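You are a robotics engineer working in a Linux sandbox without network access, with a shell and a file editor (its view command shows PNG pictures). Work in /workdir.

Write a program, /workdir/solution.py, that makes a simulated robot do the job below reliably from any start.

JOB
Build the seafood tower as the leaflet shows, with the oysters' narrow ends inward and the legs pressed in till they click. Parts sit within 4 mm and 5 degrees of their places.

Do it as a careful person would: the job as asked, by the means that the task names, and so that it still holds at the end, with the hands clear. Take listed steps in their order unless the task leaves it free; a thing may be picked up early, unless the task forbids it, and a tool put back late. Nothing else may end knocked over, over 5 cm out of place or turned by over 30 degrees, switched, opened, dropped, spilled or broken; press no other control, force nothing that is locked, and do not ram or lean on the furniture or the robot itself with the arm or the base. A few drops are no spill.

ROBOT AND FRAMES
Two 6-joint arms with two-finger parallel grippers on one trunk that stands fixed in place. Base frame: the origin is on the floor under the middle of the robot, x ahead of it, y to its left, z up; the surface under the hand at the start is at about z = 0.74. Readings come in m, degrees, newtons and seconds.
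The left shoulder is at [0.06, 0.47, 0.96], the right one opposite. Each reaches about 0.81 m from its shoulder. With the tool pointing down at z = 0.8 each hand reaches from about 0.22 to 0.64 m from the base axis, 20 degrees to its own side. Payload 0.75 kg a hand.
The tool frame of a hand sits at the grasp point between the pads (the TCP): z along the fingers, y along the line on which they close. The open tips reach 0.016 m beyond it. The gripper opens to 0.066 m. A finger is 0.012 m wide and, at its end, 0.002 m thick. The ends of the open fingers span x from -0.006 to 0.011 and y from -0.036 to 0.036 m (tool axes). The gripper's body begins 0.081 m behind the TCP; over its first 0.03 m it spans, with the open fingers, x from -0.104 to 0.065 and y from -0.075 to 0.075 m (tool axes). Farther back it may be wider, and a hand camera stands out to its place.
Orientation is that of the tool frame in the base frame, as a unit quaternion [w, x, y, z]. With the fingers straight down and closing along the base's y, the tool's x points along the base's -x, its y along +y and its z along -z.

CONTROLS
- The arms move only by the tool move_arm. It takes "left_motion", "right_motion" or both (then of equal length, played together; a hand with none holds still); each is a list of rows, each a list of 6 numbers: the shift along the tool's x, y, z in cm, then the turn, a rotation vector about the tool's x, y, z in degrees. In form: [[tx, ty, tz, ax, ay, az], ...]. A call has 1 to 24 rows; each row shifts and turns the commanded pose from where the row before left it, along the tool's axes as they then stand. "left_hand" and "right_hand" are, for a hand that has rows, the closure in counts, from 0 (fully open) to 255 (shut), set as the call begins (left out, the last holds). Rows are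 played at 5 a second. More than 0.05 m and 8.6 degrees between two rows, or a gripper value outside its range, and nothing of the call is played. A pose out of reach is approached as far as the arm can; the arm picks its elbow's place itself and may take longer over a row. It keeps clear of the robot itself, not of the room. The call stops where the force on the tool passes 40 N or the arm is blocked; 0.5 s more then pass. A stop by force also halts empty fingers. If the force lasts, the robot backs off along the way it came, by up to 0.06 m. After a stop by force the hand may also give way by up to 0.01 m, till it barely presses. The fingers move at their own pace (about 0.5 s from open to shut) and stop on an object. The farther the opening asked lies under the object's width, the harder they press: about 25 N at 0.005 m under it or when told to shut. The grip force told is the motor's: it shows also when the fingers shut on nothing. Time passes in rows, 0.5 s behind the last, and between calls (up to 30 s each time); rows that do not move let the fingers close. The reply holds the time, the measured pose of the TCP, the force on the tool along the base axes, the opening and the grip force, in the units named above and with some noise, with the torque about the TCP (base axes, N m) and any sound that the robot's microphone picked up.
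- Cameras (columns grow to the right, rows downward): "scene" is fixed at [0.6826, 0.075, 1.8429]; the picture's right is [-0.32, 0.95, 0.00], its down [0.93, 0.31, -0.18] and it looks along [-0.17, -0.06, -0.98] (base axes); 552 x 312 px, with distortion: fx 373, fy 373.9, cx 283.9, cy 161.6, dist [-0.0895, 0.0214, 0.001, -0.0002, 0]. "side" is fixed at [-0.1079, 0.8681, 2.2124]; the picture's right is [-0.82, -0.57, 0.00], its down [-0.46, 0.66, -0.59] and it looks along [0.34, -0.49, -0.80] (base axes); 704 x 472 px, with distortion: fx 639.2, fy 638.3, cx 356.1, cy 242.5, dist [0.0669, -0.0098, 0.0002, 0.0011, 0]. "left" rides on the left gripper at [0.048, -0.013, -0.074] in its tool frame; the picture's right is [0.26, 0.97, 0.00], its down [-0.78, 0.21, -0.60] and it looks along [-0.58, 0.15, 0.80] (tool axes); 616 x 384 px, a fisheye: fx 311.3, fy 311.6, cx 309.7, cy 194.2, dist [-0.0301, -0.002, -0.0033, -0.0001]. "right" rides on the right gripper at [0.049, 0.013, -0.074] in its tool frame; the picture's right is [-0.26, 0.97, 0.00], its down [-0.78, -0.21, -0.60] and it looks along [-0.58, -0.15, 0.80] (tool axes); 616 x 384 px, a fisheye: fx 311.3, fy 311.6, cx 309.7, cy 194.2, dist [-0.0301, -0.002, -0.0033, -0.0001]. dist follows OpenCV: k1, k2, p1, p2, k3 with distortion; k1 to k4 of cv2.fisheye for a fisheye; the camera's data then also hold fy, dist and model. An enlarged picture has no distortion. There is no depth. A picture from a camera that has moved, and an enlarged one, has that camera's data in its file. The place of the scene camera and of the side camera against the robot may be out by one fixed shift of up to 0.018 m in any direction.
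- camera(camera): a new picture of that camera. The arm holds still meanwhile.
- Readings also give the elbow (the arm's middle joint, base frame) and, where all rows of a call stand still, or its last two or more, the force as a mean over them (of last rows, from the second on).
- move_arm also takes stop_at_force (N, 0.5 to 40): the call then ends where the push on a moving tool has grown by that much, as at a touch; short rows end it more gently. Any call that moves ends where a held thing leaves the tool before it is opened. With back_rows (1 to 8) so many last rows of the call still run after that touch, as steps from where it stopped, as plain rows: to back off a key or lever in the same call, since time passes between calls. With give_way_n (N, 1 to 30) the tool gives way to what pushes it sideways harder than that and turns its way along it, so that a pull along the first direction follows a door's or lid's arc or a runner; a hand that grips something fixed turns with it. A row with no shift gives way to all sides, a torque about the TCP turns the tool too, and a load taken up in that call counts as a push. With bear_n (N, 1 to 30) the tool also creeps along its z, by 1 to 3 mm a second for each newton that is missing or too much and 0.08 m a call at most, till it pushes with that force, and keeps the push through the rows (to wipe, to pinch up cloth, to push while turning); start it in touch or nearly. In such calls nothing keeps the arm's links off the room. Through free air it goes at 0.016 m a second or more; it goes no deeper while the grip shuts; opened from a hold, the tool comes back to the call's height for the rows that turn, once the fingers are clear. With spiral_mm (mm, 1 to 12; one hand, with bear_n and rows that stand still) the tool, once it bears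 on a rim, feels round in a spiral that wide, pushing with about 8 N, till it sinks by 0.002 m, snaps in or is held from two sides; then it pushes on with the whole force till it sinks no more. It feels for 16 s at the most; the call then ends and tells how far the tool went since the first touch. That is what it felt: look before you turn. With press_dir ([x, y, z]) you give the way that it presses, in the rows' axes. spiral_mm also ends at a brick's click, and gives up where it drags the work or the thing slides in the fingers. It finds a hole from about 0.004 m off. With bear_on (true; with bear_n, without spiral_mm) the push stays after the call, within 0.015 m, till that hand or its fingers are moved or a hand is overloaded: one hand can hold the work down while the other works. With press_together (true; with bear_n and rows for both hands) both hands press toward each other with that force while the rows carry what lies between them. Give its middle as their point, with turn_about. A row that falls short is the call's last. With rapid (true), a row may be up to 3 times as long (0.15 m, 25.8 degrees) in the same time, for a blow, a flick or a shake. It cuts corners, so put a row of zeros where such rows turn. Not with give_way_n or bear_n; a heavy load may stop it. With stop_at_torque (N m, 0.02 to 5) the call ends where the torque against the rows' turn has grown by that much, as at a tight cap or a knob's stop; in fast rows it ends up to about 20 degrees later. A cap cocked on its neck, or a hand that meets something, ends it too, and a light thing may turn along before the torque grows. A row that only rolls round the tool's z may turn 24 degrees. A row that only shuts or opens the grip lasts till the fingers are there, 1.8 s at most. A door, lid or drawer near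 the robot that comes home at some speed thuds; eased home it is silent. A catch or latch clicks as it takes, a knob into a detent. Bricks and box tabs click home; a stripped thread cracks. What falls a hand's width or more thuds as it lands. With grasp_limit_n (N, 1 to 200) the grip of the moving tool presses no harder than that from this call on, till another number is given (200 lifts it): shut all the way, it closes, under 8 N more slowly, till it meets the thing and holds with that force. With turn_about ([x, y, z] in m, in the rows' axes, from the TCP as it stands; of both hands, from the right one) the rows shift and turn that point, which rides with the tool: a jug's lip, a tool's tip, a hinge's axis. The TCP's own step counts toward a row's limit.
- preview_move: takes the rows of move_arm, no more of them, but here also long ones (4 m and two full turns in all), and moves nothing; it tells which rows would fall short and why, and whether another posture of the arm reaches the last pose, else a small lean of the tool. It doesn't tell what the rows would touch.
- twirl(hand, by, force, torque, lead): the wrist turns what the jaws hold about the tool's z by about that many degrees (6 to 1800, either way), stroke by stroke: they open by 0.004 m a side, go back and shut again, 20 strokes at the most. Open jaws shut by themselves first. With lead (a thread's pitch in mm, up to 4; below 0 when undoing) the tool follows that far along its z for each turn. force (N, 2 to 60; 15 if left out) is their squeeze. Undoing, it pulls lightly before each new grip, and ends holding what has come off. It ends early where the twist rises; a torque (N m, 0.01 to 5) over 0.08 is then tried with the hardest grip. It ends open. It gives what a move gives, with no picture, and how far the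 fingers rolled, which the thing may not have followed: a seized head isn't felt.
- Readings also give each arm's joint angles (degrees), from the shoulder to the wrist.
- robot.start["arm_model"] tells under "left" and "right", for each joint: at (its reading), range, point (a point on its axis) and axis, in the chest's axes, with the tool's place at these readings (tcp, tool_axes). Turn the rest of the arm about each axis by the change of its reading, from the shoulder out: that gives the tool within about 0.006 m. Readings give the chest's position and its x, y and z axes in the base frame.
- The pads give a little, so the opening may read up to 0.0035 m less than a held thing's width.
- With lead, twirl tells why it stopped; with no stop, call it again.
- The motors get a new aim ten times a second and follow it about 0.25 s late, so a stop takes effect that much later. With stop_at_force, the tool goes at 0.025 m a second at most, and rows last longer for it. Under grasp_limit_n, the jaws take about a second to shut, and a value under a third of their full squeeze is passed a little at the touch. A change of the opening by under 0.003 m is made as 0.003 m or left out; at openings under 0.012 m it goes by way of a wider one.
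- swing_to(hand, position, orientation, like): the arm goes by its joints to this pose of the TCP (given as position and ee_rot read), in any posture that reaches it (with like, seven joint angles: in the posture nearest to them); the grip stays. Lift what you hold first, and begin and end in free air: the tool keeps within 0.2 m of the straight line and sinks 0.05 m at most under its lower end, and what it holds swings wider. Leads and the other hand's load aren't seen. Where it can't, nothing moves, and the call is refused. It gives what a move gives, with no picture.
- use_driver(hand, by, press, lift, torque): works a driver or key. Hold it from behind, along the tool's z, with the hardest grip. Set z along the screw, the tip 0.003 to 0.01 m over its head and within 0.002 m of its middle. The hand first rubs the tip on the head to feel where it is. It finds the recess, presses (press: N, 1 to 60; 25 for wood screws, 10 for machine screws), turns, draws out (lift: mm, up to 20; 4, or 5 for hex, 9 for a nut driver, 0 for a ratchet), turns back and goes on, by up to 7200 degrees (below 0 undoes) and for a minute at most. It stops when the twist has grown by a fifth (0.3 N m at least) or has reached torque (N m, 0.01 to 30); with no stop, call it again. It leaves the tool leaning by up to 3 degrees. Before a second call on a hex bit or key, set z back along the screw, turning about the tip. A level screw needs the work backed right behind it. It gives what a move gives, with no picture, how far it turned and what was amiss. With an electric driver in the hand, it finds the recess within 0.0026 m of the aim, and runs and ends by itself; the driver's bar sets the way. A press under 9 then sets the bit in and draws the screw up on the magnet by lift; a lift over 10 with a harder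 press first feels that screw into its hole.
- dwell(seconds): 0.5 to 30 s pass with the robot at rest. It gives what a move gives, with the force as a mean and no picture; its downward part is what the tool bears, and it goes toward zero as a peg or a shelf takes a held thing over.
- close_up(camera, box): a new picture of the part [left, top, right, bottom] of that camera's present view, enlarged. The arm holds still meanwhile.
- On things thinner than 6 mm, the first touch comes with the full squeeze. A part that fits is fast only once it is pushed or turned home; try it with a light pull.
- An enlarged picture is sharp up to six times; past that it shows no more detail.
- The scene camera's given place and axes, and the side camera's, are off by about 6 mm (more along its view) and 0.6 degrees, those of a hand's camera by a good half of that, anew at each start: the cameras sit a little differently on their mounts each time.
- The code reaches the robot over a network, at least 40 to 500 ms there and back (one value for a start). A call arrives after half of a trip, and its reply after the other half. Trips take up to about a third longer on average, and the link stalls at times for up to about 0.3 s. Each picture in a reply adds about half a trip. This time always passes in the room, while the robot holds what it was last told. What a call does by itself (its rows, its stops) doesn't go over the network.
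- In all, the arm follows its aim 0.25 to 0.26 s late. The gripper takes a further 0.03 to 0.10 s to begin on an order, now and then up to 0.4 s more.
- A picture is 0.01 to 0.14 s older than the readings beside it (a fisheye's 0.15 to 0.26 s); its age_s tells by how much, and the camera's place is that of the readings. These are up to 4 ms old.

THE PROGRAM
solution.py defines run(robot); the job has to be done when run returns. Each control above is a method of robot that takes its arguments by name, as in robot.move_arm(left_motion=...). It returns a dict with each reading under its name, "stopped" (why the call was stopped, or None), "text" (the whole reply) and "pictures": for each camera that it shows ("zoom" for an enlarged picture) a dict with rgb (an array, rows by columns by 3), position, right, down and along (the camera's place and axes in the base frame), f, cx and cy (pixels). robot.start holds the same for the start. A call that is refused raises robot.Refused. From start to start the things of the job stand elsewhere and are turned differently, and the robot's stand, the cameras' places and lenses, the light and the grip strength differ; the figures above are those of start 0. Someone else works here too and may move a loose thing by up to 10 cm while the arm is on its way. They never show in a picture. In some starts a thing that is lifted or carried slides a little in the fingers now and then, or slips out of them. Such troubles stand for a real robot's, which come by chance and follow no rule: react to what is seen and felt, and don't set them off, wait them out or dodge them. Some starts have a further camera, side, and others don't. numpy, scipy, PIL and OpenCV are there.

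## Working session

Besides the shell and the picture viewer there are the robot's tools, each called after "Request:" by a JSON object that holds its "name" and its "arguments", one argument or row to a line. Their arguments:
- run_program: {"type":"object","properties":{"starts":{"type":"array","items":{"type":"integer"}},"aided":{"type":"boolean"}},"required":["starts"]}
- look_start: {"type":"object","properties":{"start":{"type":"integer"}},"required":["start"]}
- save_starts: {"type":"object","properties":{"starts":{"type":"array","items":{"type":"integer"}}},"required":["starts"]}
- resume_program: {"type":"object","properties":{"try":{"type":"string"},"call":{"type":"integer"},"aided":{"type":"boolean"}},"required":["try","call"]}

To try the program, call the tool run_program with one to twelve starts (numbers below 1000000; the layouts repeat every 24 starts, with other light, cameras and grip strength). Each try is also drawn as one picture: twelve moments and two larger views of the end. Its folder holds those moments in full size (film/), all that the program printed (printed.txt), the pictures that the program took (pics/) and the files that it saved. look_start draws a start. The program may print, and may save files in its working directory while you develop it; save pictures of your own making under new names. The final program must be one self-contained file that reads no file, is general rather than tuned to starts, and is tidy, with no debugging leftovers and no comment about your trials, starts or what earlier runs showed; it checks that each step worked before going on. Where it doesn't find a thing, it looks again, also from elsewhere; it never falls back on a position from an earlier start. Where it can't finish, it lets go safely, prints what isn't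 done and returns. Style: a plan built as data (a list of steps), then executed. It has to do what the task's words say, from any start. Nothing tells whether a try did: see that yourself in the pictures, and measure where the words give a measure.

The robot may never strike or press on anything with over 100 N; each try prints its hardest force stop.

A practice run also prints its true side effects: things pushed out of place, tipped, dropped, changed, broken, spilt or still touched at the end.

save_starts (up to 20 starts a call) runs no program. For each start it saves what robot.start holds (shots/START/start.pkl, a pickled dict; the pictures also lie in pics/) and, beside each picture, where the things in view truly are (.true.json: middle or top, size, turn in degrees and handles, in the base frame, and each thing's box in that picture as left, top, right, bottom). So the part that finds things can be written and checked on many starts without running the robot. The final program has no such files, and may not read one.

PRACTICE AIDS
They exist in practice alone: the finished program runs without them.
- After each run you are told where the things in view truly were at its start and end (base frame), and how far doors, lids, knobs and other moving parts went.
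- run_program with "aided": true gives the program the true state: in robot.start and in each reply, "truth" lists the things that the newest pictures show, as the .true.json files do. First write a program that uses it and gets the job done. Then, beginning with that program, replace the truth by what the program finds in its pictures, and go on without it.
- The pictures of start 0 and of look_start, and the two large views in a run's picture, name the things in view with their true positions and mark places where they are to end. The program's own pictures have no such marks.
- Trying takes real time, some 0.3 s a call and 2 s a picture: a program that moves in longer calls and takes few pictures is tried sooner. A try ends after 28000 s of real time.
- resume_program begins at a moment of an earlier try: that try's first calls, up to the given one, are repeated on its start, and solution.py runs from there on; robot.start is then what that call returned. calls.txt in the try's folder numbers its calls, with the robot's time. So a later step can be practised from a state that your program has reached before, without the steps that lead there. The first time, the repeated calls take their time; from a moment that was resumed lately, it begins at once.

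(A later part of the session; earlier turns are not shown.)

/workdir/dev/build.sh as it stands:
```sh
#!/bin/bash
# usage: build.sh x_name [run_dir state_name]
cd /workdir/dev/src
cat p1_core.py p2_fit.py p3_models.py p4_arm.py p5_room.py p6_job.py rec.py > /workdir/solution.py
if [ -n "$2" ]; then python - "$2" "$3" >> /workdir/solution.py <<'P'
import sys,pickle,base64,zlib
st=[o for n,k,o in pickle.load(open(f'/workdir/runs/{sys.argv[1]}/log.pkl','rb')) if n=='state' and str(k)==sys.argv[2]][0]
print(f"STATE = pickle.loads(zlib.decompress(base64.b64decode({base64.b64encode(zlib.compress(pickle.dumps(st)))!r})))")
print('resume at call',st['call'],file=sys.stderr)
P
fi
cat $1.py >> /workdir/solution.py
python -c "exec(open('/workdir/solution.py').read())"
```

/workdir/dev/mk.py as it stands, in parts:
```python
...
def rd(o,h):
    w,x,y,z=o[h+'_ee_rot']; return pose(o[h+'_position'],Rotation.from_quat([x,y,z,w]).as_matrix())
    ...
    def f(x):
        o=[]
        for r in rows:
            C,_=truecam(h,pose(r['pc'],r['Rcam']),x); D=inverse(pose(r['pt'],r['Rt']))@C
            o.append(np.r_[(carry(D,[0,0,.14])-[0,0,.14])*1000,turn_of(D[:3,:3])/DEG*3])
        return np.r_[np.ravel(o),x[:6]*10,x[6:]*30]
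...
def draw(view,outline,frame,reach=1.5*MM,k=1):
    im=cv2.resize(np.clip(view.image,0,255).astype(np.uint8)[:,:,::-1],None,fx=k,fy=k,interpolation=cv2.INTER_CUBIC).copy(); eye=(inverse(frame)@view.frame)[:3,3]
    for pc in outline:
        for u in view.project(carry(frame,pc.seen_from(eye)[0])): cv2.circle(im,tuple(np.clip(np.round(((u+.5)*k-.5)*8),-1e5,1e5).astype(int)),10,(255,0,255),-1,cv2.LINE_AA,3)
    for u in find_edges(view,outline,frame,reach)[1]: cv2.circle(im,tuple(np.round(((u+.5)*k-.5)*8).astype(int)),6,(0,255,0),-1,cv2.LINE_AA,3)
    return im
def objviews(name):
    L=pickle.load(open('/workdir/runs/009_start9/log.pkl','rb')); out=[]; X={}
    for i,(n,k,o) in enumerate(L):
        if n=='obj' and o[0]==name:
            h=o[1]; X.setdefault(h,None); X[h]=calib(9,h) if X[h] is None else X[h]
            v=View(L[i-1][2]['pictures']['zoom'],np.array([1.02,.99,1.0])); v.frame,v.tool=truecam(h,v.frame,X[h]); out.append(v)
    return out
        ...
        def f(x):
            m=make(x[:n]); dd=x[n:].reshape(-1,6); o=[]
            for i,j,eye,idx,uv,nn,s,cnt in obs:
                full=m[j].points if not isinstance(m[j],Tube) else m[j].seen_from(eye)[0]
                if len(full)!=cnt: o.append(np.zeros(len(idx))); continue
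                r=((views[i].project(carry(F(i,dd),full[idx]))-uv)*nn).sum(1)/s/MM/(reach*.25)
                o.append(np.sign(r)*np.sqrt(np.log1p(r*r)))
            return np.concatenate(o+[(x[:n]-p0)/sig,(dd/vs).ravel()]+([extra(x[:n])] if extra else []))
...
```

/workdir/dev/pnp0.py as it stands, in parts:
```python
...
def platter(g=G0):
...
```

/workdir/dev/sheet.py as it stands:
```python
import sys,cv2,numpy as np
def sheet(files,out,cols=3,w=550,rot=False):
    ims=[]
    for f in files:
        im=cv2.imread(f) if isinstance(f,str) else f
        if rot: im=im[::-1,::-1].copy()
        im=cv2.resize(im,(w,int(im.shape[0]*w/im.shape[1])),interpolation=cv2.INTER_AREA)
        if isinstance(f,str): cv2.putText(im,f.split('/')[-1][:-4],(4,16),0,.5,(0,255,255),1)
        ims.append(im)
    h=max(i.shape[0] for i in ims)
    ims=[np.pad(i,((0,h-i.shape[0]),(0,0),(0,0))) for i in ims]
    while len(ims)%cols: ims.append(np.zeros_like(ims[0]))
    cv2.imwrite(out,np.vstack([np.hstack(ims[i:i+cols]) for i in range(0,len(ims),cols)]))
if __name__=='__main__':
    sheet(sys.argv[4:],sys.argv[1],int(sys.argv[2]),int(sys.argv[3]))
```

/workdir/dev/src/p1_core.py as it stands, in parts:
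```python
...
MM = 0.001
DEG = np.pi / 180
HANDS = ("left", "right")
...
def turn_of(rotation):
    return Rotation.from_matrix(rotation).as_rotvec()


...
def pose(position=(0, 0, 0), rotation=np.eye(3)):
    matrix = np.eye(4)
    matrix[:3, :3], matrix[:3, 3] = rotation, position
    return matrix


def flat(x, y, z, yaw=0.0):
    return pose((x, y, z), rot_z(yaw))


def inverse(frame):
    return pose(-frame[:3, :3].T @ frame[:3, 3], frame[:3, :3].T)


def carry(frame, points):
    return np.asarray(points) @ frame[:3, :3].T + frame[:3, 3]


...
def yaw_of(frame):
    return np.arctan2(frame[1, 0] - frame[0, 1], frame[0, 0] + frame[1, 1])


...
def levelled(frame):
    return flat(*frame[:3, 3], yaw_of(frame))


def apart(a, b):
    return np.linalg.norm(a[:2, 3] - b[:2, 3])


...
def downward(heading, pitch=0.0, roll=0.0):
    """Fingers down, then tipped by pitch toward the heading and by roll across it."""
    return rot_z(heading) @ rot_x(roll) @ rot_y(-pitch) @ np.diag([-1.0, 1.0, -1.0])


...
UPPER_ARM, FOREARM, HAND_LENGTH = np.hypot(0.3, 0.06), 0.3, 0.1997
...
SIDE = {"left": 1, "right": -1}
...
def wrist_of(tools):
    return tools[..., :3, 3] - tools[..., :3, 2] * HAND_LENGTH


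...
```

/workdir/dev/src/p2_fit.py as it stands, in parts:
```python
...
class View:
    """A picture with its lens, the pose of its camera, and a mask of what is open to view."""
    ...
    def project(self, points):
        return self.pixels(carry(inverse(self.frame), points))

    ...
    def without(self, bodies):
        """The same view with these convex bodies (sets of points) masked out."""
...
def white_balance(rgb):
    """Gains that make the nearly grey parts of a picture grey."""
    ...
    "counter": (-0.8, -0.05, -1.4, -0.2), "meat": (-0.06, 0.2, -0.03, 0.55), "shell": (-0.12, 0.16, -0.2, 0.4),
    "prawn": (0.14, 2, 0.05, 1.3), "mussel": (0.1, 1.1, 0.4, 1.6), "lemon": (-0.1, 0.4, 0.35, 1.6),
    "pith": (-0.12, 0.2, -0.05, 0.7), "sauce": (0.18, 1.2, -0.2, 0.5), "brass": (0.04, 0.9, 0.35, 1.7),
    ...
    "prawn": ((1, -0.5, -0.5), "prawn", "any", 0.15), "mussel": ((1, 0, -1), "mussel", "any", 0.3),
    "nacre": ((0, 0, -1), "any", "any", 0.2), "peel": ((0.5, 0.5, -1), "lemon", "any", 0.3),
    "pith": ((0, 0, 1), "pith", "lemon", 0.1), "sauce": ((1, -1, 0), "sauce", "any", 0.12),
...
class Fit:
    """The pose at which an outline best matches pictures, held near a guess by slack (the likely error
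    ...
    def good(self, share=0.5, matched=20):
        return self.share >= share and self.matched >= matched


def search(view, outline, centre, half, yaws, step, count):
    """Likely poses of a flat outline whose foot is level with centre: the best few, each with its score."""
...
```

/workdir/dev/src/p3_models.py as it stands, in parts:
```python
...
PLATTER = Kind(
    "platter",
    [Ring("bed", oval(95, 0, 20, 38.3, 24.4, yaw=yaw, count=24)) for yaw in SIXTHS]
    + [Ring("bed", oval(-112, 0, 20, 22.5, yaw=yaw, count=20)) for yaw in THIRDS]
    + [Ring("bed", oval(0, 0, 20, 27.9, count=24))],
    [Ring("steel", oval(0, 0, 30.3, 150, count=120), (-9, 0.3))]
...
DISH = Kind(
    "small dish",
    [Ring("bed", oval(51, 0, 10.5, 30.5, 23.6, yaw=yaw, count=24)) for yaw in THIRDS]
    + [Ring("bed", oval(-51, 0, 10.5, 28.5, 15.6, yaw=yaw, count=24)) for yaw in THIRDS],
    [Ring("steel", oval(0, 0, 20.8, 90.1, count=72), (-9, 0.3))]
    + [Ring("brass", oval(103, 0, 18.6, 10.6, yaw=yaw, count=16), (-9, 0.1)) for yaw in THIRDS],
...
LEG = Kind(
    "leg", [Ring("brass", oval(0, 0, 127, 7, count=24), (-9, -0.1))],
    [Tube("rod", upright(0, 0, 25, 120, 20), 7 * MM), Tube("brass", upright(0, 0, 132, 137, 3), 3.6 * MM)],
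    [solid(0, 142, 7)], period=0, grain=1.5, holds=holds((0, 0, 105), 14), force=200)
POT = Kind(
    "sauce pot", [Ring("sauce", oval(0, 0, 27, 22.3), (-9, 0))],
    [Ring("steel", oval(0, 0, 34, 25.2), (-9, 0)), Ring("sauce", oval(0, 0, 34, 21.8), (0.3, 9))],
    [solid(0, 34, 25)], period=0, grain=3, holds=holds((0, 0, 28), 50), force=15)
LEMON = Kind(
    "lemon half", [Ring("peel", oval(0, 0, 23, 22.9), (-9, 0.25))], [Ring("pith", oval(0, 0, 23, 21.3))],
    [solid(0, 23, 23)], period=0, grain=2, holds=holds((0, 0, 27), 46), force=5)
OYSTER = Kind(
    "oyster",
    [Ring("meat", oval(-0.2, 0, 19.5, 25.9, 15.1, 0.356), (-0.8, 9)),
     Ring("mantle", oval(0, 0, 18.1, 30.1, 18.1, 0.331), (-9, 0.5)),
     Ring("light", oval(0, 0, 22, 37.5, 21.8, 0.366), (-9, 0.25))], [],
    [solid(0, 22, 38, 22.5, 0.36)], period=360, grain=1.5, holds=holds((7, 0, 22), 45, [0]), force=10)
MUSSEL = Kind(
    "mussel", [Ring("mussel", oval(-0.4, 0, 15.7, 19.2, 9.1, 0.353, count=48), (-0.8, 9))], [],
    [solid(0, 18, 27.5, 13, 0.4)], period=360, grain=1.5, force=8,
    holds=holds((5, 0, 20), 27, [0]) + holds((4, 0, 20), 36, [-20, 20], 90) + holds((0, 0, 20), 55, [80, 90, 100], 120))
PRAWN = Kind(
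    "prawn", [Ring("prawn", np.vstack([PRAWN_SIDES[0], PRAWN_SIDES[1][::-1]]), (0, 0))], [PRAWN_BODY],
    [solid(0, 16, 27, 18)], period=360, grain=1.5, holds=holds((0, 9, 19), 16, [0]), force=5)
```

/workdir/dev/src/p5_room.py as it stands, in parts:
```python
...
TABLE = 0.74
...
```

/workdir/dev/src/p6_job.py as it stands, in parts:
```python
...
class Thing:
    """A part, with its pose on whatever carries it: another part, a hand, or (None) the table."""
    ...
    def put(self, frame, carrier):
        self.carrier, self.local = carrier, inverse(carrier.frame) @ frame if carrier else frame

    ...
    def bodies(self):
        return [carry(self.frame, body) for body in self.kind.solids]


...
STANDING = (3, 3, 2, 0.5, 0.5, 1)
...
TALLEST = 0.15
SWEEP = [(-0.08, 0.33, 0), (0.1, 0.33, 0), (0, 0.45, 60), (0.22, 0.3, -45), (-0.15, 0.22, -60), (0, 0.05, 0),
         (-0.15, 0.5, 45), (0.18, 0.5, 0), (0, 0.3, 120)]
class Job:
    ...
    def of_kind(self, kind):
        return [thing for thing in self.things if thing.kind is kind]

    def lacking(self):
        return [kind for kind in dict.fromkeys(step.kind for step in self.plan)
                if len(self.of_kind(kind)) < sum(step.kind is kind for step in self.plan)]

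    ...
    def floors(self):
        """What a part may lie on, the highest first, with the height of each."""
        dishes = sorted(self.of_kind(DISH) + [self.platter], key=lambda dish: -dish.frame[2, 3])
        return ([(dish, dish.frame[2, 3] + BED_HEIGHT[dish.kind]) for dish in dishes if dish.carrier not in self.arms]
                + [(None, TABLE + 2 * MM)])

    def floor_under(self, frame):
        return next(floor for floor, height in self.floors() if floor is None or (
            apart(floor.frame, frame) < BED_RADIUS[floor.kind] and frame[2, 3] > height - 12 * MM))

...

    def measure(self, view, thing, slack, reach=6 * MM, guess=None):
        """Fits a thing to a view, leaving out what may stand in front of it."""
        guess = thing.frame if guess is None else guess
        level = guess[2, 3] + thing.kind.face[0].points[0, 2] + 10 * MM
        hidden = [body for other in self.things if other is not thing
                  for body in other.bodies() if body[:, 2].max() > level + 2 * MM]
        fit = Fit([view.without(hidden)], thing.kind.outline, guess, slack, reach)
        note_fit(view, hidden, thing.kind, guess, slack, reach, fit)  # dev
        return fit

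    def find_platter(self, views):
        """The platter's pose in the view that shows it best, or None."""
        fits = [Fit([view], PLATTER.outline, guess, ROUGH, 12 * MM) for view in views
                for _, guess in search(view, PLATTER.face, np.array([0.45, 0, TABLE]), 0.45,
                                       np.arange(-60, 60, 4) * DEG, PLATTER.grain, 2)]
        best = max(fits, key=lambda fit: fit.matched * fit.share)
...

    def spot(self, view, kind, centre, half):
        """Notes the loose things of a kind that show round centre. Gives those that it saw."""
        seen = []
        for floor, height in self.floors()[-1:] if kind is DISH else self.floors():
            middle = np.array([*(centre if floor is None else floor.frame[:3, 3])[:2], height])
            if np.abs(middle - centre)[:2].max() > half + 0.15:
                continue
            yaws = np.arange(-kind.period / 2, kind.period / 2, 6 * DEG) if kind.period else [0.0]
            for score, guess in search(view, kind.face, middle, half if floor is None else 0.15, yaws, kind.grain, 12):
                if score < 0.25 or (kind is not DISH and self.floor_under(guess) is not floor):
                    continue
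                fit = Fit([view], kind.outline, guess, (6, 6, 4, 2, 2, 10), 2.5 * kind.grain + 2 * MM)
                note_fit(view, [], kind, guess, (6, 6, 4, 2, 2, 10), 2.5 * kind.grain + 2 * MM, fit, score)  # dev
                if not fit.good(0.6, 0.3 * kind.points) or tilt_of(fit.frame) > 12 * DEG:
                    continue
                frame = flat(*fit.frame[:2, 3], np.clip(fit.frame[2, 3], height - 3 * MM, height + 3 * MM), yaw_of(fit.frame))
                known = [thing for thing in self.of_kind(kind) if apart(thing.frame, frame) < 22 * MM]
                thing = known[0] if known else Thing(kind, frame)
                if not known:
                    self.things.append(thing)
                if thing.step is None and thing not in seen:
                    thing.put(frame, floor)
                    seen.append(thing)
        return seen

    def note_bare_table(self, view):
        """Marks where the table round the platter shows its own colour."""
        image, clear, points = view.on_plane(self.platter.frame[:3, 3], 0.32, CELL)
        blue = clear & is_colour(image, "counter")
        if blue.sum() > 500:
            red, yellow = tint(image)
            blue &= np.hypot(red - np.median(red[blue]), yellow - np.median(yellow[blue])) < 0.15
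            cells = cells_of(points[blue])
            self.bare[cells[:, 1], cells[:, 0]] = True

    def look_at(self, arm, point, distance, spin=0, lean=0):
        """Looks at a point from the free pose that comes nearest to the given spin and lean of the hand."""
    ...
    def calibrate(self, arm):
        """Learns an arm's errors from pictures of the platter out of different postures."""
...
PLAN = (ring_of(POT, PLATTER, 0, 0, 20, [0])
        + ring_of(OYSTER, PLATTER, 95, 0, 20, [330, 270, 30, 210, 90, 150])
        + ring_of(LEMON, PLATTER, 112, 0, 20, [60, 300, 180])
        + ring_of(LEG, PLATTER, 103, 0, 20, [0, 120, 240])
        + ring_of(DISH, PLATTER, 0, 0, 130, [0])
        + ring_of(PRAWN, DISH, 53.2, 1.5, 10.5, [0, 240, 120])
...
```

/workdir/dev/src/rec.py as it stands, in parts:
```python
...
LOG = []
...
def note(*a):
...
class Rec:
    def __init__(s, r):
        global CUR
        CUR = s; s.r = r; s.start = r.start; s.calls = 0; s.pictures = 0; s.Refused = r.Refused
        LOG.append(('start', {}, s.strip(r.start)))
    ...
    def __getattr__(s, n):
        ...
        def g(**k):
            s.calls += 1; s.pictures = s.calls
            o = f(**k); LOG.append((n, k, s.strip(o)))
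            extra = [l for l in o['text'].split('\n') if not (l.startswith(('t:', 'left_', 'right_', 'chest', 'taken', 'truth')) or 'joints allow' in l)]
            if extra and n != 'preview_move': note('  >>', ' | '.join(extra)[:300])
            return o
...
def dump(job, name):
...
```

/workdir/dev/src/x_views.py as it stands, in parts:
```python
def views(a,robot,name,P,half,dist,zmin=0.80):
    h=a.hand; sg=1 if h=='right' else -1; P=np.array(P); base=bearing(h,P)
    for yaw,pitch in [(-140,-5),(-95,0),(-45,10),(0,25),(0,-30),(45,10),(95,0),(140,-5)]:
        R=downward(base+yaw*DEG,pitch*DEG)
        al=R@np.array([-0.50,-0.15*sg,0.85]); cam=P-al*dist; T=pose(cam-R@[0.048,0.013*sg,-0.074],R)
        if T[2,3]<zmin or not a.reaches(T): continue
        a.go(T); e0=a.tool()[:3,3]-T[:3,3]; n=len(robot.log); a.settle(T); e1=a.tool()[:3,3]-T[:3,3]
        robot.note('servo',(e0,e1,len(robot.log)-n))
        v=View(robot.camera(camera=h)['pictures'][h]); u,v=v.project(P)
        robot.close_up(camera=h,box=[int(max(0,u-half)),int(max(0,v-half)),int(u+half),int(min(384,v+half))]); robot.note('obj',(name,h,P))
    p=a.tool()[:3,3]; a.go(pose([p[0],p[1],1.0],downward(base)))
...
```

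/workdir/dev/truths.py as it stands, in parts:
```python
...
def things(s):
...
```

```bash
cd /workdir/dev; sed -i 's/s.calls += 1; s.pictures = s.calls/s.calls += 1; s.pictures += n in ("camera", "close_up")/' src/rec.py
cat >> mk.py <<'E'
import glob
KIND={k.name:k for k in (PLATTER,DISH,LEG,POT,LEMON,OYSTER,MUSSEL,PRAWN)}
class Run:
    def __init__(s,name):
        s.dir=glob.glob(f'/workdir/runs/{name}*')[0]; s.log=pickle.load(open(s.dir+'/log.pkl','rb'))
        files=sorted(glob.glob(s.dir+'/pics/*.png'),key=lambda f:int(f.split('/')[-1].split('_')[0])); n=sum(n in('camera','close_up') for n,k,o in s.log)
        files=files[len(files)-n:]; s.pic={}; s.fits=[]; s.calls={}; c=0
        st=[o for n,k,o in s.log if n=='state']; s.bal={a['hand']:a['balance'] for a in st[0]['arms']} if st else {h:np.ones(3) for h in HANDS}
        for n,k,o in s.log:
            if n=='resume': c=k
            elif n=='fit': k['call']=c; k['pic']=max(s.pic); s.fits.append(k)
            elif n not in('state','start'):
                c+=1; s.calls[c]=(n,k,o)
                if n in('camera','close_up'): s.pic[c]=(files[len(s.pic)],k['camera'],list(o['pictures'].values())[0])
    def raw(s,c): return cv2.imread(s.pic[c][0])
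    def view(s,f):
        c=f['pic']; file,h,p=s.pic[c]; v=View(dict(p,rgb=s.raw(c)[:,:,::-1]),s.bal.get(h,np.ones(3))); v.frame=f['frame']
        v.clear=np.frombuffer(zlib.decompress(f['clear']),np.uint8).reshape(v.clear.shape).astype(np.float32); return v
    def refit(s,f): return Fit([s.view(f).without(f['hidden'])],KIND[f['kind']].outline,f['guess'],f['slack'],f['reach'])
    def show(s,f,k=2,crop=None,frame=None):
        v=s.view(f).without(f['hidden']); F=f['out'] if frame is None else frame; im=draw(v,KIND[f['kind']].outline,F,k=k)
        m=cv2.resize(v.clear,None,fx=k,fy=k,interpolation=cv2.INTER_NEAREST).astype(np.uint8); cs,_=cv2.findContours(m,cv2.RETR_LIST,cv2.CHAIN_APPROX_SIMPLE); cv2.drawContours(im,cs,-1,(0,0,255),1)
        if crop:
            u=(v.project(carry(F,KIND[f['kind']].face[0].points).mean(0))*k).astype(int); im=np.pad(im,((crop,crop),(crop,crop),(0,0))); u=np.clip(u,0,[616*k,384*k]); im=im[u[1]:u[1]+2*crop,u[0]:u[0]+2*crop].copy()
        cv2.putText(im,f"{f['pic']} {f['kind'][:5]} {f['share']:.2f} {f['matched']}",(4,14),0,.5,(0,255,255),1); return im
E
python - <<'E'
from mk import *
R=Run('010')
for c in (101,104,105,110):
    o=R.calls[c][2]; T=rd(o,'left'); print(c,T[:3,3],wrist_of(T),T[:3,0],o['left_joint angles'],o['left_elbow'])
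F=[f for f in R.fits if f['score'] is not None]
for k in KIND:
    print(k,' '.join(f"{f['pic']}:{f['score']:.2f}/{f['share']:.2f}/{f['matched']}" for f in F if f['kind']==k and f['share']>.45)[:1100])
print(list(R.pic)[10:30])
sheet([R.raw(c) for c in list(R.pic)[10:14]],'/workdir/viz/a.png',2,616)
E
```

```text
101 [0.27 0.18 0.81] [0.16 0.14 0.98] [0.79 0.23 0.56] [73.3, 21.5, 0.0, 121.3, -46.9, 50.4, -55.1] [0.107, 0.3121, 1.2169]
104 [0.27 0.18 0.81] [0.16 0.14 0.98] [0.79 0.22 0.57] [73.4, 21.6, 0.0, 121.0, -47.0, 50.7, -55.3] [0.1069, 0.3109, 1.2171]
105 [0.27 0.18 0.81] [0.16 0.14 0.98] [0.79 0.22 0.57] [73.4, 21.6, 0.0, 121.0, -47.0, 50.7, -55.3] [0.1069, 0.3109, 1.2171]
110 [0.26 0.15 0.82] [0.15 0.12 0.98] [0.8  0.13 0.58] [76.1, 22.8, 0.0, 118.6, -49.6, 49.8, -57.2] [0.1011, 0.304, 1.2139]
platter 
small dish 27:0.85/0.83/185
leg 33:0.97/0.65/11 33:0.92/0.89/51 33:0.84/0.95/54 33:0.61/0.53/30 33:0.54/0.82/47 39:0.87/0.95/54 39:0.84/0.78/45 39:0.57/0.95/54 39:0.57/0.60/34 39:0.56/0.67/39 42:0.86/0.80/8 42:0.30/0.80/8 45:0.62/0.97/56 54:0.71/0.47/7 54:0.87/0.59/10 57:0.71/0.62/8 57:0.89/0.59/10 63:0.69/0.97/56 63:0.65/0.97/56 63:0.65/0.71/41 63:0.64/0.67/39 63:0.62/0.59/34 63:0.61/0.64/37
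sauce pot 27:0.91/0.95/41
lemon half 27:0.82/0.97/59 77:0.64/0.49/26
oyster 24:0.91/0.93/89 24:0.89/0.90/78 24:0.81/0.84/63 24:0.67/0.72/48 24:0.54/0.88/38 24:0.47/0.57/27 27:0.32/0.50/11 27:0.48/0.52/32 30:0.81/0.81/58 30:0.75/0.89/64 30:0.40/0.95/35 36:0.82/0.89/68 36:0.67/0.82/50 36:0.61/0.75/42 45:0.44/0.50/29 48:0.83/0.82/68 48:0.74/0.77/58 48:0.64/0.68/47 48:0.61/0.68/46
mussel 24:0.40/1.00/35 24:0.29/0.67/22 27:0.59/0.62/24 27:0.55/0.54/21 27:0.47/0.62/24 27:0.65/0.47/20 27:0.51/0.60/24 27:0.47/0.58/22
prawn 24:0.71/0.75/36 24:0.54/0.58/28 30:0.99/0.96/46 30:0.91/0.85/41 33:0.26/0.80/8 33:0.54/0.46/22 36:0.95/0.98/47 36:0.81/0.96/46 36:0.68/0.85/41
[24, 27, 30, 33, 36, 39, 42, 45, 48, 51, 54, 57, 60, 63, 66, 69, 73, 77, 81, 86]
```

View /workdir/viz/a.png

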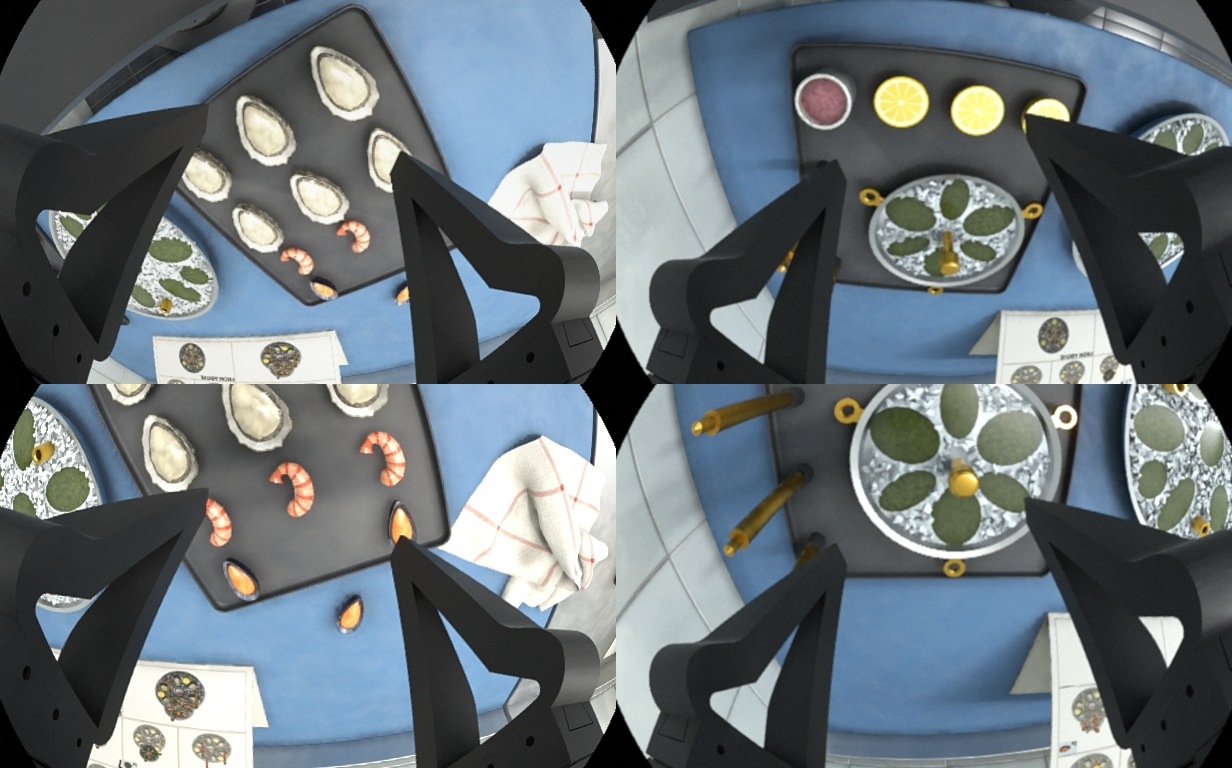

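```bash
cd /workdir/dev; python - <<'E'
p='/workdir/dev/src/p6_job.py'; s=open(p).read()
a=s.index("    def spot("); b=s.index("    def note_bare_table")
s=s[:a]+'''    def spot(self, view, kind, centre, half):
        """Notes the loose things of a kind that show round centre, the clearest first."""
        candidates = []
        for floor, height in self.floors()[-1:] if kind is DISH else self.floors():
            middle = np.array([*(centre if floor is None else floor.frame[:3, 3])[:2], height])
            if np.abs(middle - centre)[:2].max() > half + 0.1:
                continue
            yaws = np.arange(-kind.period / 2, kind.period / 2, 6 * DEG) if kind.period else [0.0]
            for score, guess in search(view, kind.face, middle, half if floor is None else 0.15, yaws, kind.grain, 14):
                if score > 0.25 and (kind is DISH or self.floor_under(guess) is floor):
                    fit = Fit([view], kind.outline, guess, FOUND, 2.5 * kind.grain + 2 * MM)
                    candidates.append((fit.matched * fit.share, flat(*fit.frame[:2, 3], height, yaw_of(fit.frame)), floor))
        seen = []
        for _, frame, floor in sorted(candidates, key=lambda candidate: -candidate[0]):
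            known = [thing for thing in self.of_kind(kind) if apart(thing.frame, frame) < 25 * MM]
            thing = known[0] if known else Thing(kind, frame, floor)
            if thing.step or thing in seen:
                continue
            fit = self.measure(view, thing, FOUND, 3 * MM, frame, [body for other in seen for body in other.bodies()])
            if fit.good(0.7, 0.4 * kind.points):
                thing.put(levelled(fit.frame), floor)
                seen.append(thing)
                self.things += [thing] * (not known)

'''+s[b:]
s=s.replace("guess=None):\n        \"\"\"Fits a thing","guess=None, hidden=()):\n        \"\"\"Fits a thing").replace('''        hidden = [body for other in self.things if other is not thing
                  for body in other.bodies() if body[:, 2].max() > level + 2 * MM]''','''        hidden = [*hidden] + [body for other in self.things if other is not thing
                              for body in other.bodies() if body[:, 2].max() > level + 2 * MM]''')
s=s.replace("LYING = ","FOUND = (6, 6, 2.5, 1.5, 1.5, 10)\nLYING = ")
s=s.replace("for kind in dict.fromkeys(step.kind for step in self.plan)","for kind in (DISH, LEG, POT, LEMON, OYSTER, PRAWN, MUSSEL)")
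s=s.replace("SWEEP = [(-0.08, 0.33, 0), (0.1, 0.33, 0),","SWEEP = [(-0.05, 0.33, 0), (0.1, 0.33, -30),")
open(p,'w').write(s)
p='/workdir/dev/src/p2_fit.py'; s=open(p).read()
s=s.replace('"peel": ((0.5, 0.5, -1), "lemon", "any", 0.3)','"peel": ((0.6, 0.6, -1), "lemon", "any", 0.2)').replace('"lemon": (-0.1, 0.4, 0.35, 1.6)','"lemon": (-0.1, 0.3, 0.14, 1.6)')
open(p,'w').write(s)
E
cat > src/x_b.py <<'E'

def main(robot):
    job = Job(robot, PLAN)
    pictures = robot.start["pictures"]
    frame = job.find_platter([View(picture, white_balance(picture["rgb"])) for picture in pictures.values()])
    job.platter = Thing(PLATTER, flat(*frame[:2, 3], TABLE, yaw_of(frame))); job.things.append(job.platter)
    for arm in job.arms: job.calibrate(arm)
    dump(job, 'cal')
    for arm in job.arms[::-1]:
        for x, y, spin in SWEEP[:4]:
            point = job.platter.frame[:3, 3] + [x, y * SIDE[arm.hand], 0]
            view = job.look_at(arm, point, 0.3, spin * SIDE[arm.hand])
            job.measure(view, job.platter, STANDING); LOG[-1][1]['point'] = point
    if abs(job.platter.frame[0, 3] - .398) < .015 and abs(job.platter.frame[1, 3] + .05) < .015:
        arm = job.arms[1]
        for z in (0.9, 0.98, 1.1, 1.2):
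          for y in (0.3, 0.22, 0.15, 0.08, 0.0):
            out = []
            for R in (downward(0), downward(0, .6), downward(np.pi/2), downward(-np.pi/2)):
                T = pose(np.array([0.34, y, z]) + R[:, 2] * HAND_LENGTH, R); D = inverse(arm.reading) @ T
                rows = [np.r_[D[:3, 3] * 100, turn_of(D[:3, :3]) / DEG].tolist()] + [np.r_[R.T @ [-1.3, 0, 0], 0, 0, 0].tolist()] * 20
                t = robot.preview_move(left_motion=rows)['text']
                import re
                m = re.search(r'row (\d+)', t); out.append(round(0.34 - .013 * (int(m.group(1)) - 1), 3) if m else None)
            note('probe', z, y, out, t[:130] if y == 0.3 else '')
E
./build.sh x_b
```

```text
(no output)
```

Request:
{"name": "run_program", "arguments": {
  "starts": [9,0,1,13,20,21,22,16],
  "aided": true
}}

```text
start 9: the program ran to its end; ended at 95 s after 119 calls; force stops 0; side effects: none; picture: runs/011_start9/film.png
truly, at the start (base frame, m): large ice platter middle [0.398, -0.05, 0.76], turned -90.0 degrees; oyster middle [0.276, 0.323, 0.755], turned 17.0 degrees; oyster middle [0.293, 0.242, 0.755], turned 5.0 degrees; oyster middle [0.311, 0.16, 0.755], turned 15.0 degrees; oyster middle [0.366, 0.342, 0.755], turned 8.0 degrees; oyster middle [0.383, 0.261, 0.755], turned 20.0 degrees; oyster middle [0.401, 0.18, 0.755], turned 9.0 degrees; lemon half middle [0.295, -0.274, 0.755], turned -94.0 degrees; lemon half middle [0.291, -0.34, 0.755], turned -94.0 degrees; lemon half middle [0.287, -0.405, 0.755], turned -94.0 degrees; sauce pot middle [0.282, -0.471, 0.761], turned -94.0 degrees; small ice dish middle [0.46, -0.353, 0.777], turned -94.0 degrees; prawn middle [0.443, 0.361, 0.753], turned 18.0 degrees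; mussel middle [0.509, 0.372, 0.753], turned 6.0 degrees; prawn middle [0.461, 0.279, 0.753], turned 7.0 degrees; mussel middle [0.614, 0.318, 0.749], turned -23.0 degrees
truly, at the end (base frame, m): large ice platter middle [0.398, -0.05, 0.76], turned -90.0 degrees; oyster middle [0.276, 0.323, 0.755], turned 17.0 degrees; oyster middle [0.293, 0.242, 0.755], turned 5.0 degrees; oyster middle [0.311, 0.16, 0.755], turned 15.0 degrees; oyster middle [0.366, 0.342, 0.755], turned 8.0 degrees; oyster middle [0.383, 0.261, 0.755], turned 20.0 degrees; oyster middle [0.401, 0.18, 0.755], turned 9.0 degrees; lemon half middle [0.295, -0.274, 0.755], turned -94.0 degrees; lemon half middle [0.291, -0.34, 0.755], turned -94.0 degrees; lemon half middle [0.287, -0.405, 0.755], turned -94.0 degrees; sauce pot middle [0.282, -0.471, 0.761], turned -94.0 degrees; small ice dish middle [0.46, -0.353, 0.777], turned -94.0 degrees; prawn middle [0.443, 0.361, 0.753], turned 18.0 degrees; mussel middle [0.509, 0.372, 0.754], turned 6.0 degrees; prawn middle [0.461, 0.279, 0.753], turned 7.0 degrees; mussel middle [0.614, 0.318, 0.749], turned -23.0 degrees

start 0: the program ran to its end; ended at 94 s after 42 calls; force stops 0; side effects: none; picture: runs/011_start0/film.png
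truly, at the start (base frame, m): large ice platter middle [0.528, -0.055, 0.76], turned -93.0 degrees; oyster middle [0.367, 0.366, 0.755], turned 63.0 degrees; oyster middle [0.376, 0.269, 0.755], turned -8.0 degrees; oyster middle [0.374, 0.186, 0.755], turned 2.0 degrees; oyster middle [0.47, 0.349, 0.755], turned -5.0 degrees; oyster middle [0.468, 0.266, 0.755], turned 7.0 degrees; oyster middle [0.466, 0.183, 0.755], turned -4.0 degrees; lemon half middle [0.4, -0.275, 0.755], turned -97.0 degrees; lemon half middle [0.392, -0.341, 0.755], turned -97.0 degrees; lemon half middle [0.384, -0.406, 0.755], turned -97.0 degrees; sauce pot middle [0.376, -0.472, 0.761], turned -97.0 degrees; small ice dish middle [0.56, -0.364, 0.777], turned -97.0 degrees; prawn middle [0.549, 0.35, 0.752], turned 5.0 degrees; mussel middle [0.616, 0.281, 0.753], turned -128.0 degrees; prawn middle [0.548, 0.266, 0.752], turned -6.0 degrees; mussel middle [0.745, 0.262, 0.749], turned -114.0 degrees
truly, at the end (base frame, m): large ice platter middle [0.528, -0.055, 0.76], turned -93.0 degrees; oyster middle [0.367, 0.366, 0.755], turned 63.0 degrees; oyster middle [0.376, 0.269, 0.755], turned -8.0 degrees; oyster middle [0.374, 0.186, 0.755], turned 2.0 degrees; oyster middle [0.47, 0.349, 0.755], turned -5.0 degrees; oyster middle [0.468, 0.266, 0.755], turned 7.0 degrees; oyster middle [0.466, 0.183, 0.755], turned -4.0 degrees; lemon half middle [0.4, -0.275, 0.755], turned -97.0 degrees; lemon half middle [0.392, -0.341, 0.755], turned -97.0 degrees; lemon half middle [0.384, -0.406, 0.755], turned -97.0 degrees; sauce pot middle [0.376, -0.472, 0.761], turned -97.0 degrees; small ice dish middle [0.56, -0.364, 0.777], turned -97.0 degrees; prawn middle [0.549, 0.35, 0.752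], turned 5.0 degrees; mussel middle [0.616, 0.281, 0.753], turned -128.0 degrees; prawn middle [0.548, 0.266, 0.752], turned -6.0 degrees; mussel middle [0.745, 0.262, 0.749], turned -114.0 degrees

start 1: the program ran to its end; ended at 90 s after 39 calls; force stops 0; side effects: none; picture: runs/011_start1/film.png
truly, at the start (base frame, m): large ice platter middle [0.386, -0.152, 0.76], turned -89.0 degrees; oyster middle [0.291, 0.248, 0.755], turned 5.0 degrees; oyster middle [0.291, 0.165, 0.755], turned -7.0 degrees; oyster middle [0.296, 0.07, 0.755], turned 104.0 degrees; oyster middle [0.383, 0.248, 0.755], turned -4.0 degrees; oyster middle [0.383, 0.165, 0.755], turned 8.0 degrees; oyster middle [0.383, 0.082, 0.755], turned -3.0 degrees; lemon half middle [0.3, -0.376, 0.755], turned -92.0 degrees; lemon half middle [0.298, -0.442, 0.755], turned -92.0 degrees; lemon half middle [0.295, -0.508, 0.755], turned -92.0 degrees; sauce pot middle [0.292, -0.574, 0.761], turned -92.0 degrees; small ice dish middle [0.467, -0.45, 0.777], turned -92.0 degrees; prawn middle [0.463, 0.25, 0.752], turned 6.0 degrees; mussel middle [0.539, 0.232, 0.753], turned 30.0 degrees; prawn middle [0.463, 0.167, 0.752], turned -5.0 degrees; mussel middle [0.645, 0.101, 0.749], turned 43.0 degrees
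truly, at the end (base frame, m): large ice platter middle [0.386, -0.152, 0.76], turned -89.0 degrees; oyster middle [0.291, 0.248, 0.755], turned 5.0 degrees; oyster middle [0.291, 0.165, 0.755], turned -7.0 degrees; oyster middle [0.296, 0.07, 0.755], turned 104.0 degrees; oyster middle [0.383, 0.248, 0.755], turned -4.0 degrees; oyster middle [0.383, 0.165, 0.755], turned 8.0 degrees; oyster middle [0.383, 0.082, 0.755], turned -3.0 degrees; lemon half middle [0.3, -0.376, 0.755], turned -92.0 degrees; lemon half middle [0.298, -0.442, 0.755], turned -92.0 degrees; lemon half middle [0.295, -0.508, 0.755], turned -92.0 degrees; sauce pot middle [0.292, -0.574, 0.761], turned -92.0 degrees; small ice dish middle [0.467, -0.45, 0.777], turned -92.0 degrees; prawn middle [0.463, 0.25, 0.752], turned 6.0 degrees; mussel middle [0.539, 0.232, 0.753], turned 30.0 degrees; prawn middle [0.463, 0.167, 0.752], turned -5.0 degrees; mussel middle [0.645, 0.101, 0.749], turned 43.0 degrees

start 13: the program ran to its end; ended at 84 s after 39 calls; force stops 0; side effects: none; picture: runs/011_start13/film.png
truly, at the start (base frame, m): large ice platter middle [0.457, -0.107, 0.76], turned -176.0 degrees; oyster middle [0.382, 0.301, 0.755], turned 6.0 degrees; oyster middle [0.383, 0.218, 0.755], turned -6.0 degrees; oyster middle [0.385, 0.135, 0.755], turned 4.0 degrees; oyster middle [0.474, 0.302, 0.755], turned -3.0 degrees; oyster middle [0.475, 0.219, 0.755], turned 9.0 degrees; oyster middle [0.477, 0.136, 0.755], turned -2.0 degrees; lemon half middle [0.385, -0.322, 0.755], turned -90.0 degrees; lemon half middle [0.385, -0.388, 0.755], turned -90.0 degrees; lemon half middle [0.385, -0.454, 0.755], turned -90.0 degrees; sauce pot middle [0.385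, -0.52, 0.761], turned -90.0 degrees; small ice dish middle [0.555, -0.39, 0.777], turned -90.0 degrees; prawn middle [0.553, 0.306, 0.752], turned 7.0 degrees; mussel middle [0.733, 0.227, 0.749], turned -147.0 degrees; prawn middle [0.555, 0.223, 0.752], turned -4.0 degrees; mussel middle [0.728, 0.314, 0.749], turned -16.0 degrees
truly, at the end (base frame, m): large ice platter middle [0.457, -0.107, 0.76], turned -176.0 degrees; oyster middle [0.382, 0.301, 0.755], turned 6.0 degrees; oyster middle [0.383, 0.218, 0.755], turned -6.0 degrees; oyster middle [0.385, 0.135, 0.755], turned 4.0 degrees; oyster middle [0.474, 0.302, 0.755], turned -3.0 degrees; oyster middle [0.475, 0.219, 0.755], turned 9.0 degrees; oyster middle [0.477, 0.136, 0.755], turned -2.0 degrees; lemon half middle [0.385, -0.322, 0.755], turned -90.0 degrees; lemon half middle [0.385, -0.388, 0.755], turned -90.0 degrees; lemon half middle [0.385, -0.454, 0.755], turned -90.0 degrees; sauce pot middle [0.385, -0.52, 0.761], turned -90.0 degrees; small ice dish middle [0.555, -0.39, 0.777], turned -90.0 degrees; prawn middle [0.553, 0.306, 0.752], turned 7.0 degrees; mussel middle [0.733, 0.227, 0.749], turned -147.0 degrees; prawn middle [0.555, 0.223, 0.752], turned -4.0 degrees; mussel middle [0.728, 0.314, 0.749], turned -16.0 degrees

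start 20: the program ran to its end; ended at 88 s after 39 calls; force stops 0; side effects: none; picture: runs/011_start20/film.png
truly, at the start (base frame, m): large ice platter middle [0.442, -0.155, 0.76], turned -91.0 degrees; oyster middle [0.278, 0.269, 0.755], turned -59.0 degrees; oyster middle [0.281, 0.167, 0.755], turned -5.0 degrees; oyster middle [0.275, 0.079, 0.755], turned 67.0 degrees; oyster middle [0.37, 0.253, 0.755], turned -2.0 degrees; oyster middle [0.373, 0.17, 0.755], turned 10.0 degrees; oyster middle [0.376, 0.087, 0.755], turned -1.0 degrees; lemon half middle [0.285, -0.372, 0.755], turned -90.0 degrees; lemon half middle [0.285, -0.438, 0.755], turned -90.0 degrees; lemon half middle [0.285, -0.504, 0.755], turned -90.0 degrees; sauce pot middle [0.285, -0.57, 0.761], turned -90.0 degrees; small ice dish middle [0.455, -0.44, 0.777], turned -90.0 degrees; prawn middle [0.449, 0.258, 0.752], turned 8.0 degrees; mussel middle [0.516, 0.259, 0.753], turned -4.0 degrees; prawn middle [0.453, 0.175, 0.752], turned -3.0 degrees; mussel middle [0.605, 0.087, 0.749], turned -64.0 degrees
truly, at the end (base frame, m): large ice platter middle [0.442, -0.155, 0.76], turned -91.0 degrees; oyster middle [0.278, 0.269, 0.755], turned -59.0 degrees; oyster middle [0.281, 0.167, 0.755], turned -5.0 degrees; oyster middle [0.275, 0.079, 0.755], turned 67.0 degrees; oyster middle [0.37, 0.253, 0.755], turned -2.0 degrees; oyster middle [0.373, 0.17, 0.755], turned 10.0 degrees; oyster middle [0.376, 0.087, 0.755], turned -1.0 degrees; lemon half middle [0.285, -0.372, 0.755], turned -90.0 degrees; lemon half middle [0.285, -0.438, 0.755], turned -90.0 degrees; lemon half middle [0.285, -0.504, 0.755], turned -90.0 degrees; sauce pot middle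 [0.285, -0.57, 0.761], turned -90.0 degrees; small ice dish middle [0.455, -0.44, 0.777], turned -90.0 degrees; prawn middle [0.449, 0.258, 0.752], turned 8.0 degrees; mussel middle [0.516, 0.259, 0.753], turned -4.0 degrees; prawn middle [0.453, 0.175, 0.752], turned -3.0 degrees; mussel middle [0.605, 0.087, 0.749], turned -64.0 degrees

start 21: the program ran to its end; ended at 91 s after 40 calls; force stops 0; side effects: none; picture: runs/011_start21/film.png
truly, at the start (base frame, m): large ice platter middle [0.496, -0.051, 0.76], turned -92.0 degrees; oyster middle [0.371, 0.343, 0.755], turned -27.0 degrees; oyster middle [0.391, 0.265, 0.755], turned -7.0 degrees; oyster middle [0.391, 0.182, 0.755], turned 3.0 degrees; oyster middle [0.483, 0.348, 0.755], turned -4.0 degrees; oyster middle [0.483, 0.265, 0.755], turned 8.0 degrees; oyster middle [0.483, 0.182, 0.755], turned -3.0 degrees; lemon half middle [0.388, -0.272, 0.755], turned -92.0 degrees; lemon half middle [0.386, -0.338, 0.755], turned -92.0 degrees; lemon half middle [0.384, -0.404, 0.755], turned -92.0 degrees; sauce pot middle [0.382, -0.47, 0.761], turned -92.0 degrees; small ice dish middle [0.556, -0.345, 0.777], turned -92.0 degrees; prawn middle [0.563, 0.35, 0.752], turned 6.0 degrees; mussel middle [0.727, 0.343, 0.749], turned -81.0 degrees; prawn middle [0.563, 0.267, 0.752], turned -5.0 degrees; mussel middle [0.645, 0.249, 0.753], turned -55.0 degrees
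truly, at the end (base frame, m): large ice platter middle [0.496, -0.051, 0.76], turned -92.0 degrees; oyster middle [0.371, 0.343, 0.755], turned -27.0 degrees; oyster middle [0.391, 0.265, 0.755], turned -7.0 degrees; oyster middle [0.391, 0.182, 0.755], turned 3.0 degrees; oyster middle [0.483, 0.348, 0.755], turned -4.0 degrees; oyster middle [0.483, 0.265, 0.755], turned 8.0 degrees; oyster middle [0.483, 0.182, 0.755], turned -3.0 degrees; lemon half middle [0.388, -0.272, 0.755], turned -92.0 degrees; lemon half middle [0.386, -0.338, 0.755], turned -92.0 degrees; lemon half middle [0.384, -0.404, 0.755], turned -92.0 degrees; sauce pot middle [0.382, -0.47, 0.761], turned -92.0 degrees; small ice dish middle [0.556, -0.345, 0.777], turned -92.0 degrees; prawn middle [0.563, 0.35, 0.752], turned 6.0 degrees; mussel middle [0.727, 0.343, 0.749], turned -81.0 degrees; prawn middle [0.563, 0.267, 0.752], turned -5.0 degrees; mussel middle [0.645, 0.249, 0.753], turned -55.0 degrees

start 22: the program ran to its end; ended at 81 s after 41 calls; force stops 0; side effects: none; picture: runs/011_start22/film.png
truly, at the start (base frame, m): large ice platter middle [0.532, -0.101, 0.76], turned -94.0 degrees; oyster middle [0.391, 0.298, 0.755], turned 5.0 degrees; oyster middle [0.391, 0.215, 0.755], turned -7.0 degrees; oyster middle [0.378, 0.133, 0.755], turned -8.0 degrees; oyster middle [0.483, 0.298, 0.755], turned -4.0 degrees; oyster middle [0.483, 0.215, 0.755], turned 8.0 degrees; oyster middle [0.483, 0.132, 0.755], turned -3.0 degrees; lemon half middle [0.385, -0.322, 0.755], turned -90.0 degrees; lemon half middle [0.385, -0.388, 0.755], turned -90.0 degrees; lemon half middle [0.385, -0.454, 0.755], turned -90.0 degrees; sauce pot middle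 [0.385, -0.52, 0.761], turned -90.0 degrees; small ice dish middle [0.555, -0.39, 0.777], turned -90.0 degrees; prawn middle [0.563, 0.3, 0.752], turned 6.0 degrees; mussel middle [0.629, 0.298, 0.753], turned -6.0 degrees; prawn middle [0.563, 0.217, 0.752], turned -5.0 degrees; mussel middle [0.629, 0.215, 0.753], turned 4.0 degrees
truly, at the end (base frame, m): large ice platter middle [0.532, -0.101, 0.76], turned -94.0 degrees; oyster middle [0.391, 0.298, 0.755], turned 5.0 degrees; oyster middle [0.391, 0.215, 0.755], turned -7.0 degrees; oyster middle [0.378, 0.133, 0.755], turned -8.0 degrees; oyster middle [0.483, 0.298, 0.755], turned -4.0 degrees; oyster middle [0.483, 0.215, 0.755], turned 8.0 degrees; oyster middle [0.483, 0.132, 0.755], turned -3.0 degrees; lemon half middle [0.385, -0.322, 0.755], turned -90.0 degrees; lemon half middle [0.385, -0.388, 0.755], turned -90.0 degrees; lemon half middle [0.385, -0.454, 0.755], turned -90.0 degrees; sauce pot middle [0.385, -0.52, 0.761], turned -90.0 degrees; small ice dish middle [0.555, -0.39, 0.777], turned -90.0 degrees; prawn middle [0.563, 0.3, 0.752], turned 6.0 degrees; mussel middle [0.629, 0.298, 0.753], turned -6.0 degrees; prawn middle [0.563, 0.217, 0.752], turned -5.0 degrees; mussel middle [0.629, 0.215, 0.753], turned 4.0 degrees

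start 16: the program ran to its end; ended at 80 s after 119 calls; force stops 0; side effects: none; picture: runs/011_start16/film.png
truly, at the start (base frame, m): large ice platter middle [0.417, -0.059, 0.76], turned -89.0 degrees; oyster middle [0.286, 0.347, 0.755], turned 2.0 degrees; oyster middle [0.282, 0.265, 0.755], turned -10.0 degrees; oyster middle [0.278, 0.182, 0.755], turned 0.0 degrees; oyster middle [0.378, 0.343, 0.755], turned -7.0 degrees; oyster middle [0.374, 0.261, 0.755], turned 5.0 degrees; oyster middle [0.37, 0.178, 0.755], turned -6.0 degrees; lemon half middle [0.288, -0.271, 0.755], turned 124.0 degrees; lemon half middle [0.275, -0.338, 0.755], turned -91.0 degrees; lemon half middle [0.274, -0.404, 0.755], turned -91.0 degrees; sauce pot middle [0.273, -0.47, 0.761], turned -91.0 degrees; small ice dish middle [0.445, -0.344, 0.777], turned -91.0 degrees; prawn middle [0.457, 0.342, 0.752], turned 4.0 degrees; mussel middle [0.628, 0.274, 0.749], turned -109.0 degrees; prawn middle [0.454, 0.259, 0.752], turned -7.0 degrees; mussel middle [0.525, 0.287, 0.753], turned -46.0 degrees
truly, at the end (base frame, m): large ice platter middle [0.417, -0.059, 0.76], turned -89.0 degrees; oyster middle [0.286, 0.347, 0.755], turned 2.0 degrees; oyster middle [0.282, 0.265, 0.755], turned -10.0 degrees; oyster middle [0.278, 0.182, 0.755], turned 0.0 degrees; oyster middle [0.378, 0.343, 0.755], turned -7.0 degrees; oyster middle [0.374, 0.261, 0.755], turned 5.0 degrees; oyster middle [0.37, 0.178, 0.755], turned -6.0 degrees; lemon half middle [0.288, -0.271, 0.755], turned 124.0 degrees; lemon half middle [0.275, -0.338, 0.755], turned -91.0 degrees; lemon half middle [0.274, -0.404, 0.755], turned -91.0 degrees; sauce pot middle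 [0.273, -0.47, 0.761], turned -91.0 degrees; small ice dish middle [0.445, -0.344, 0.777], turned -91.0 degrees; prawn middle [0.457, 0.342, 0.752], turned 4.0 degrees; mussel middle [0.628, 0.274, 0.749], turned -109.0 degrees; prawn middle [0.454, 0.259, 0.752], turned -7.0 degrees; mussel middle [0.525, 0.287, 0.753], turned -46.0 degrees
```

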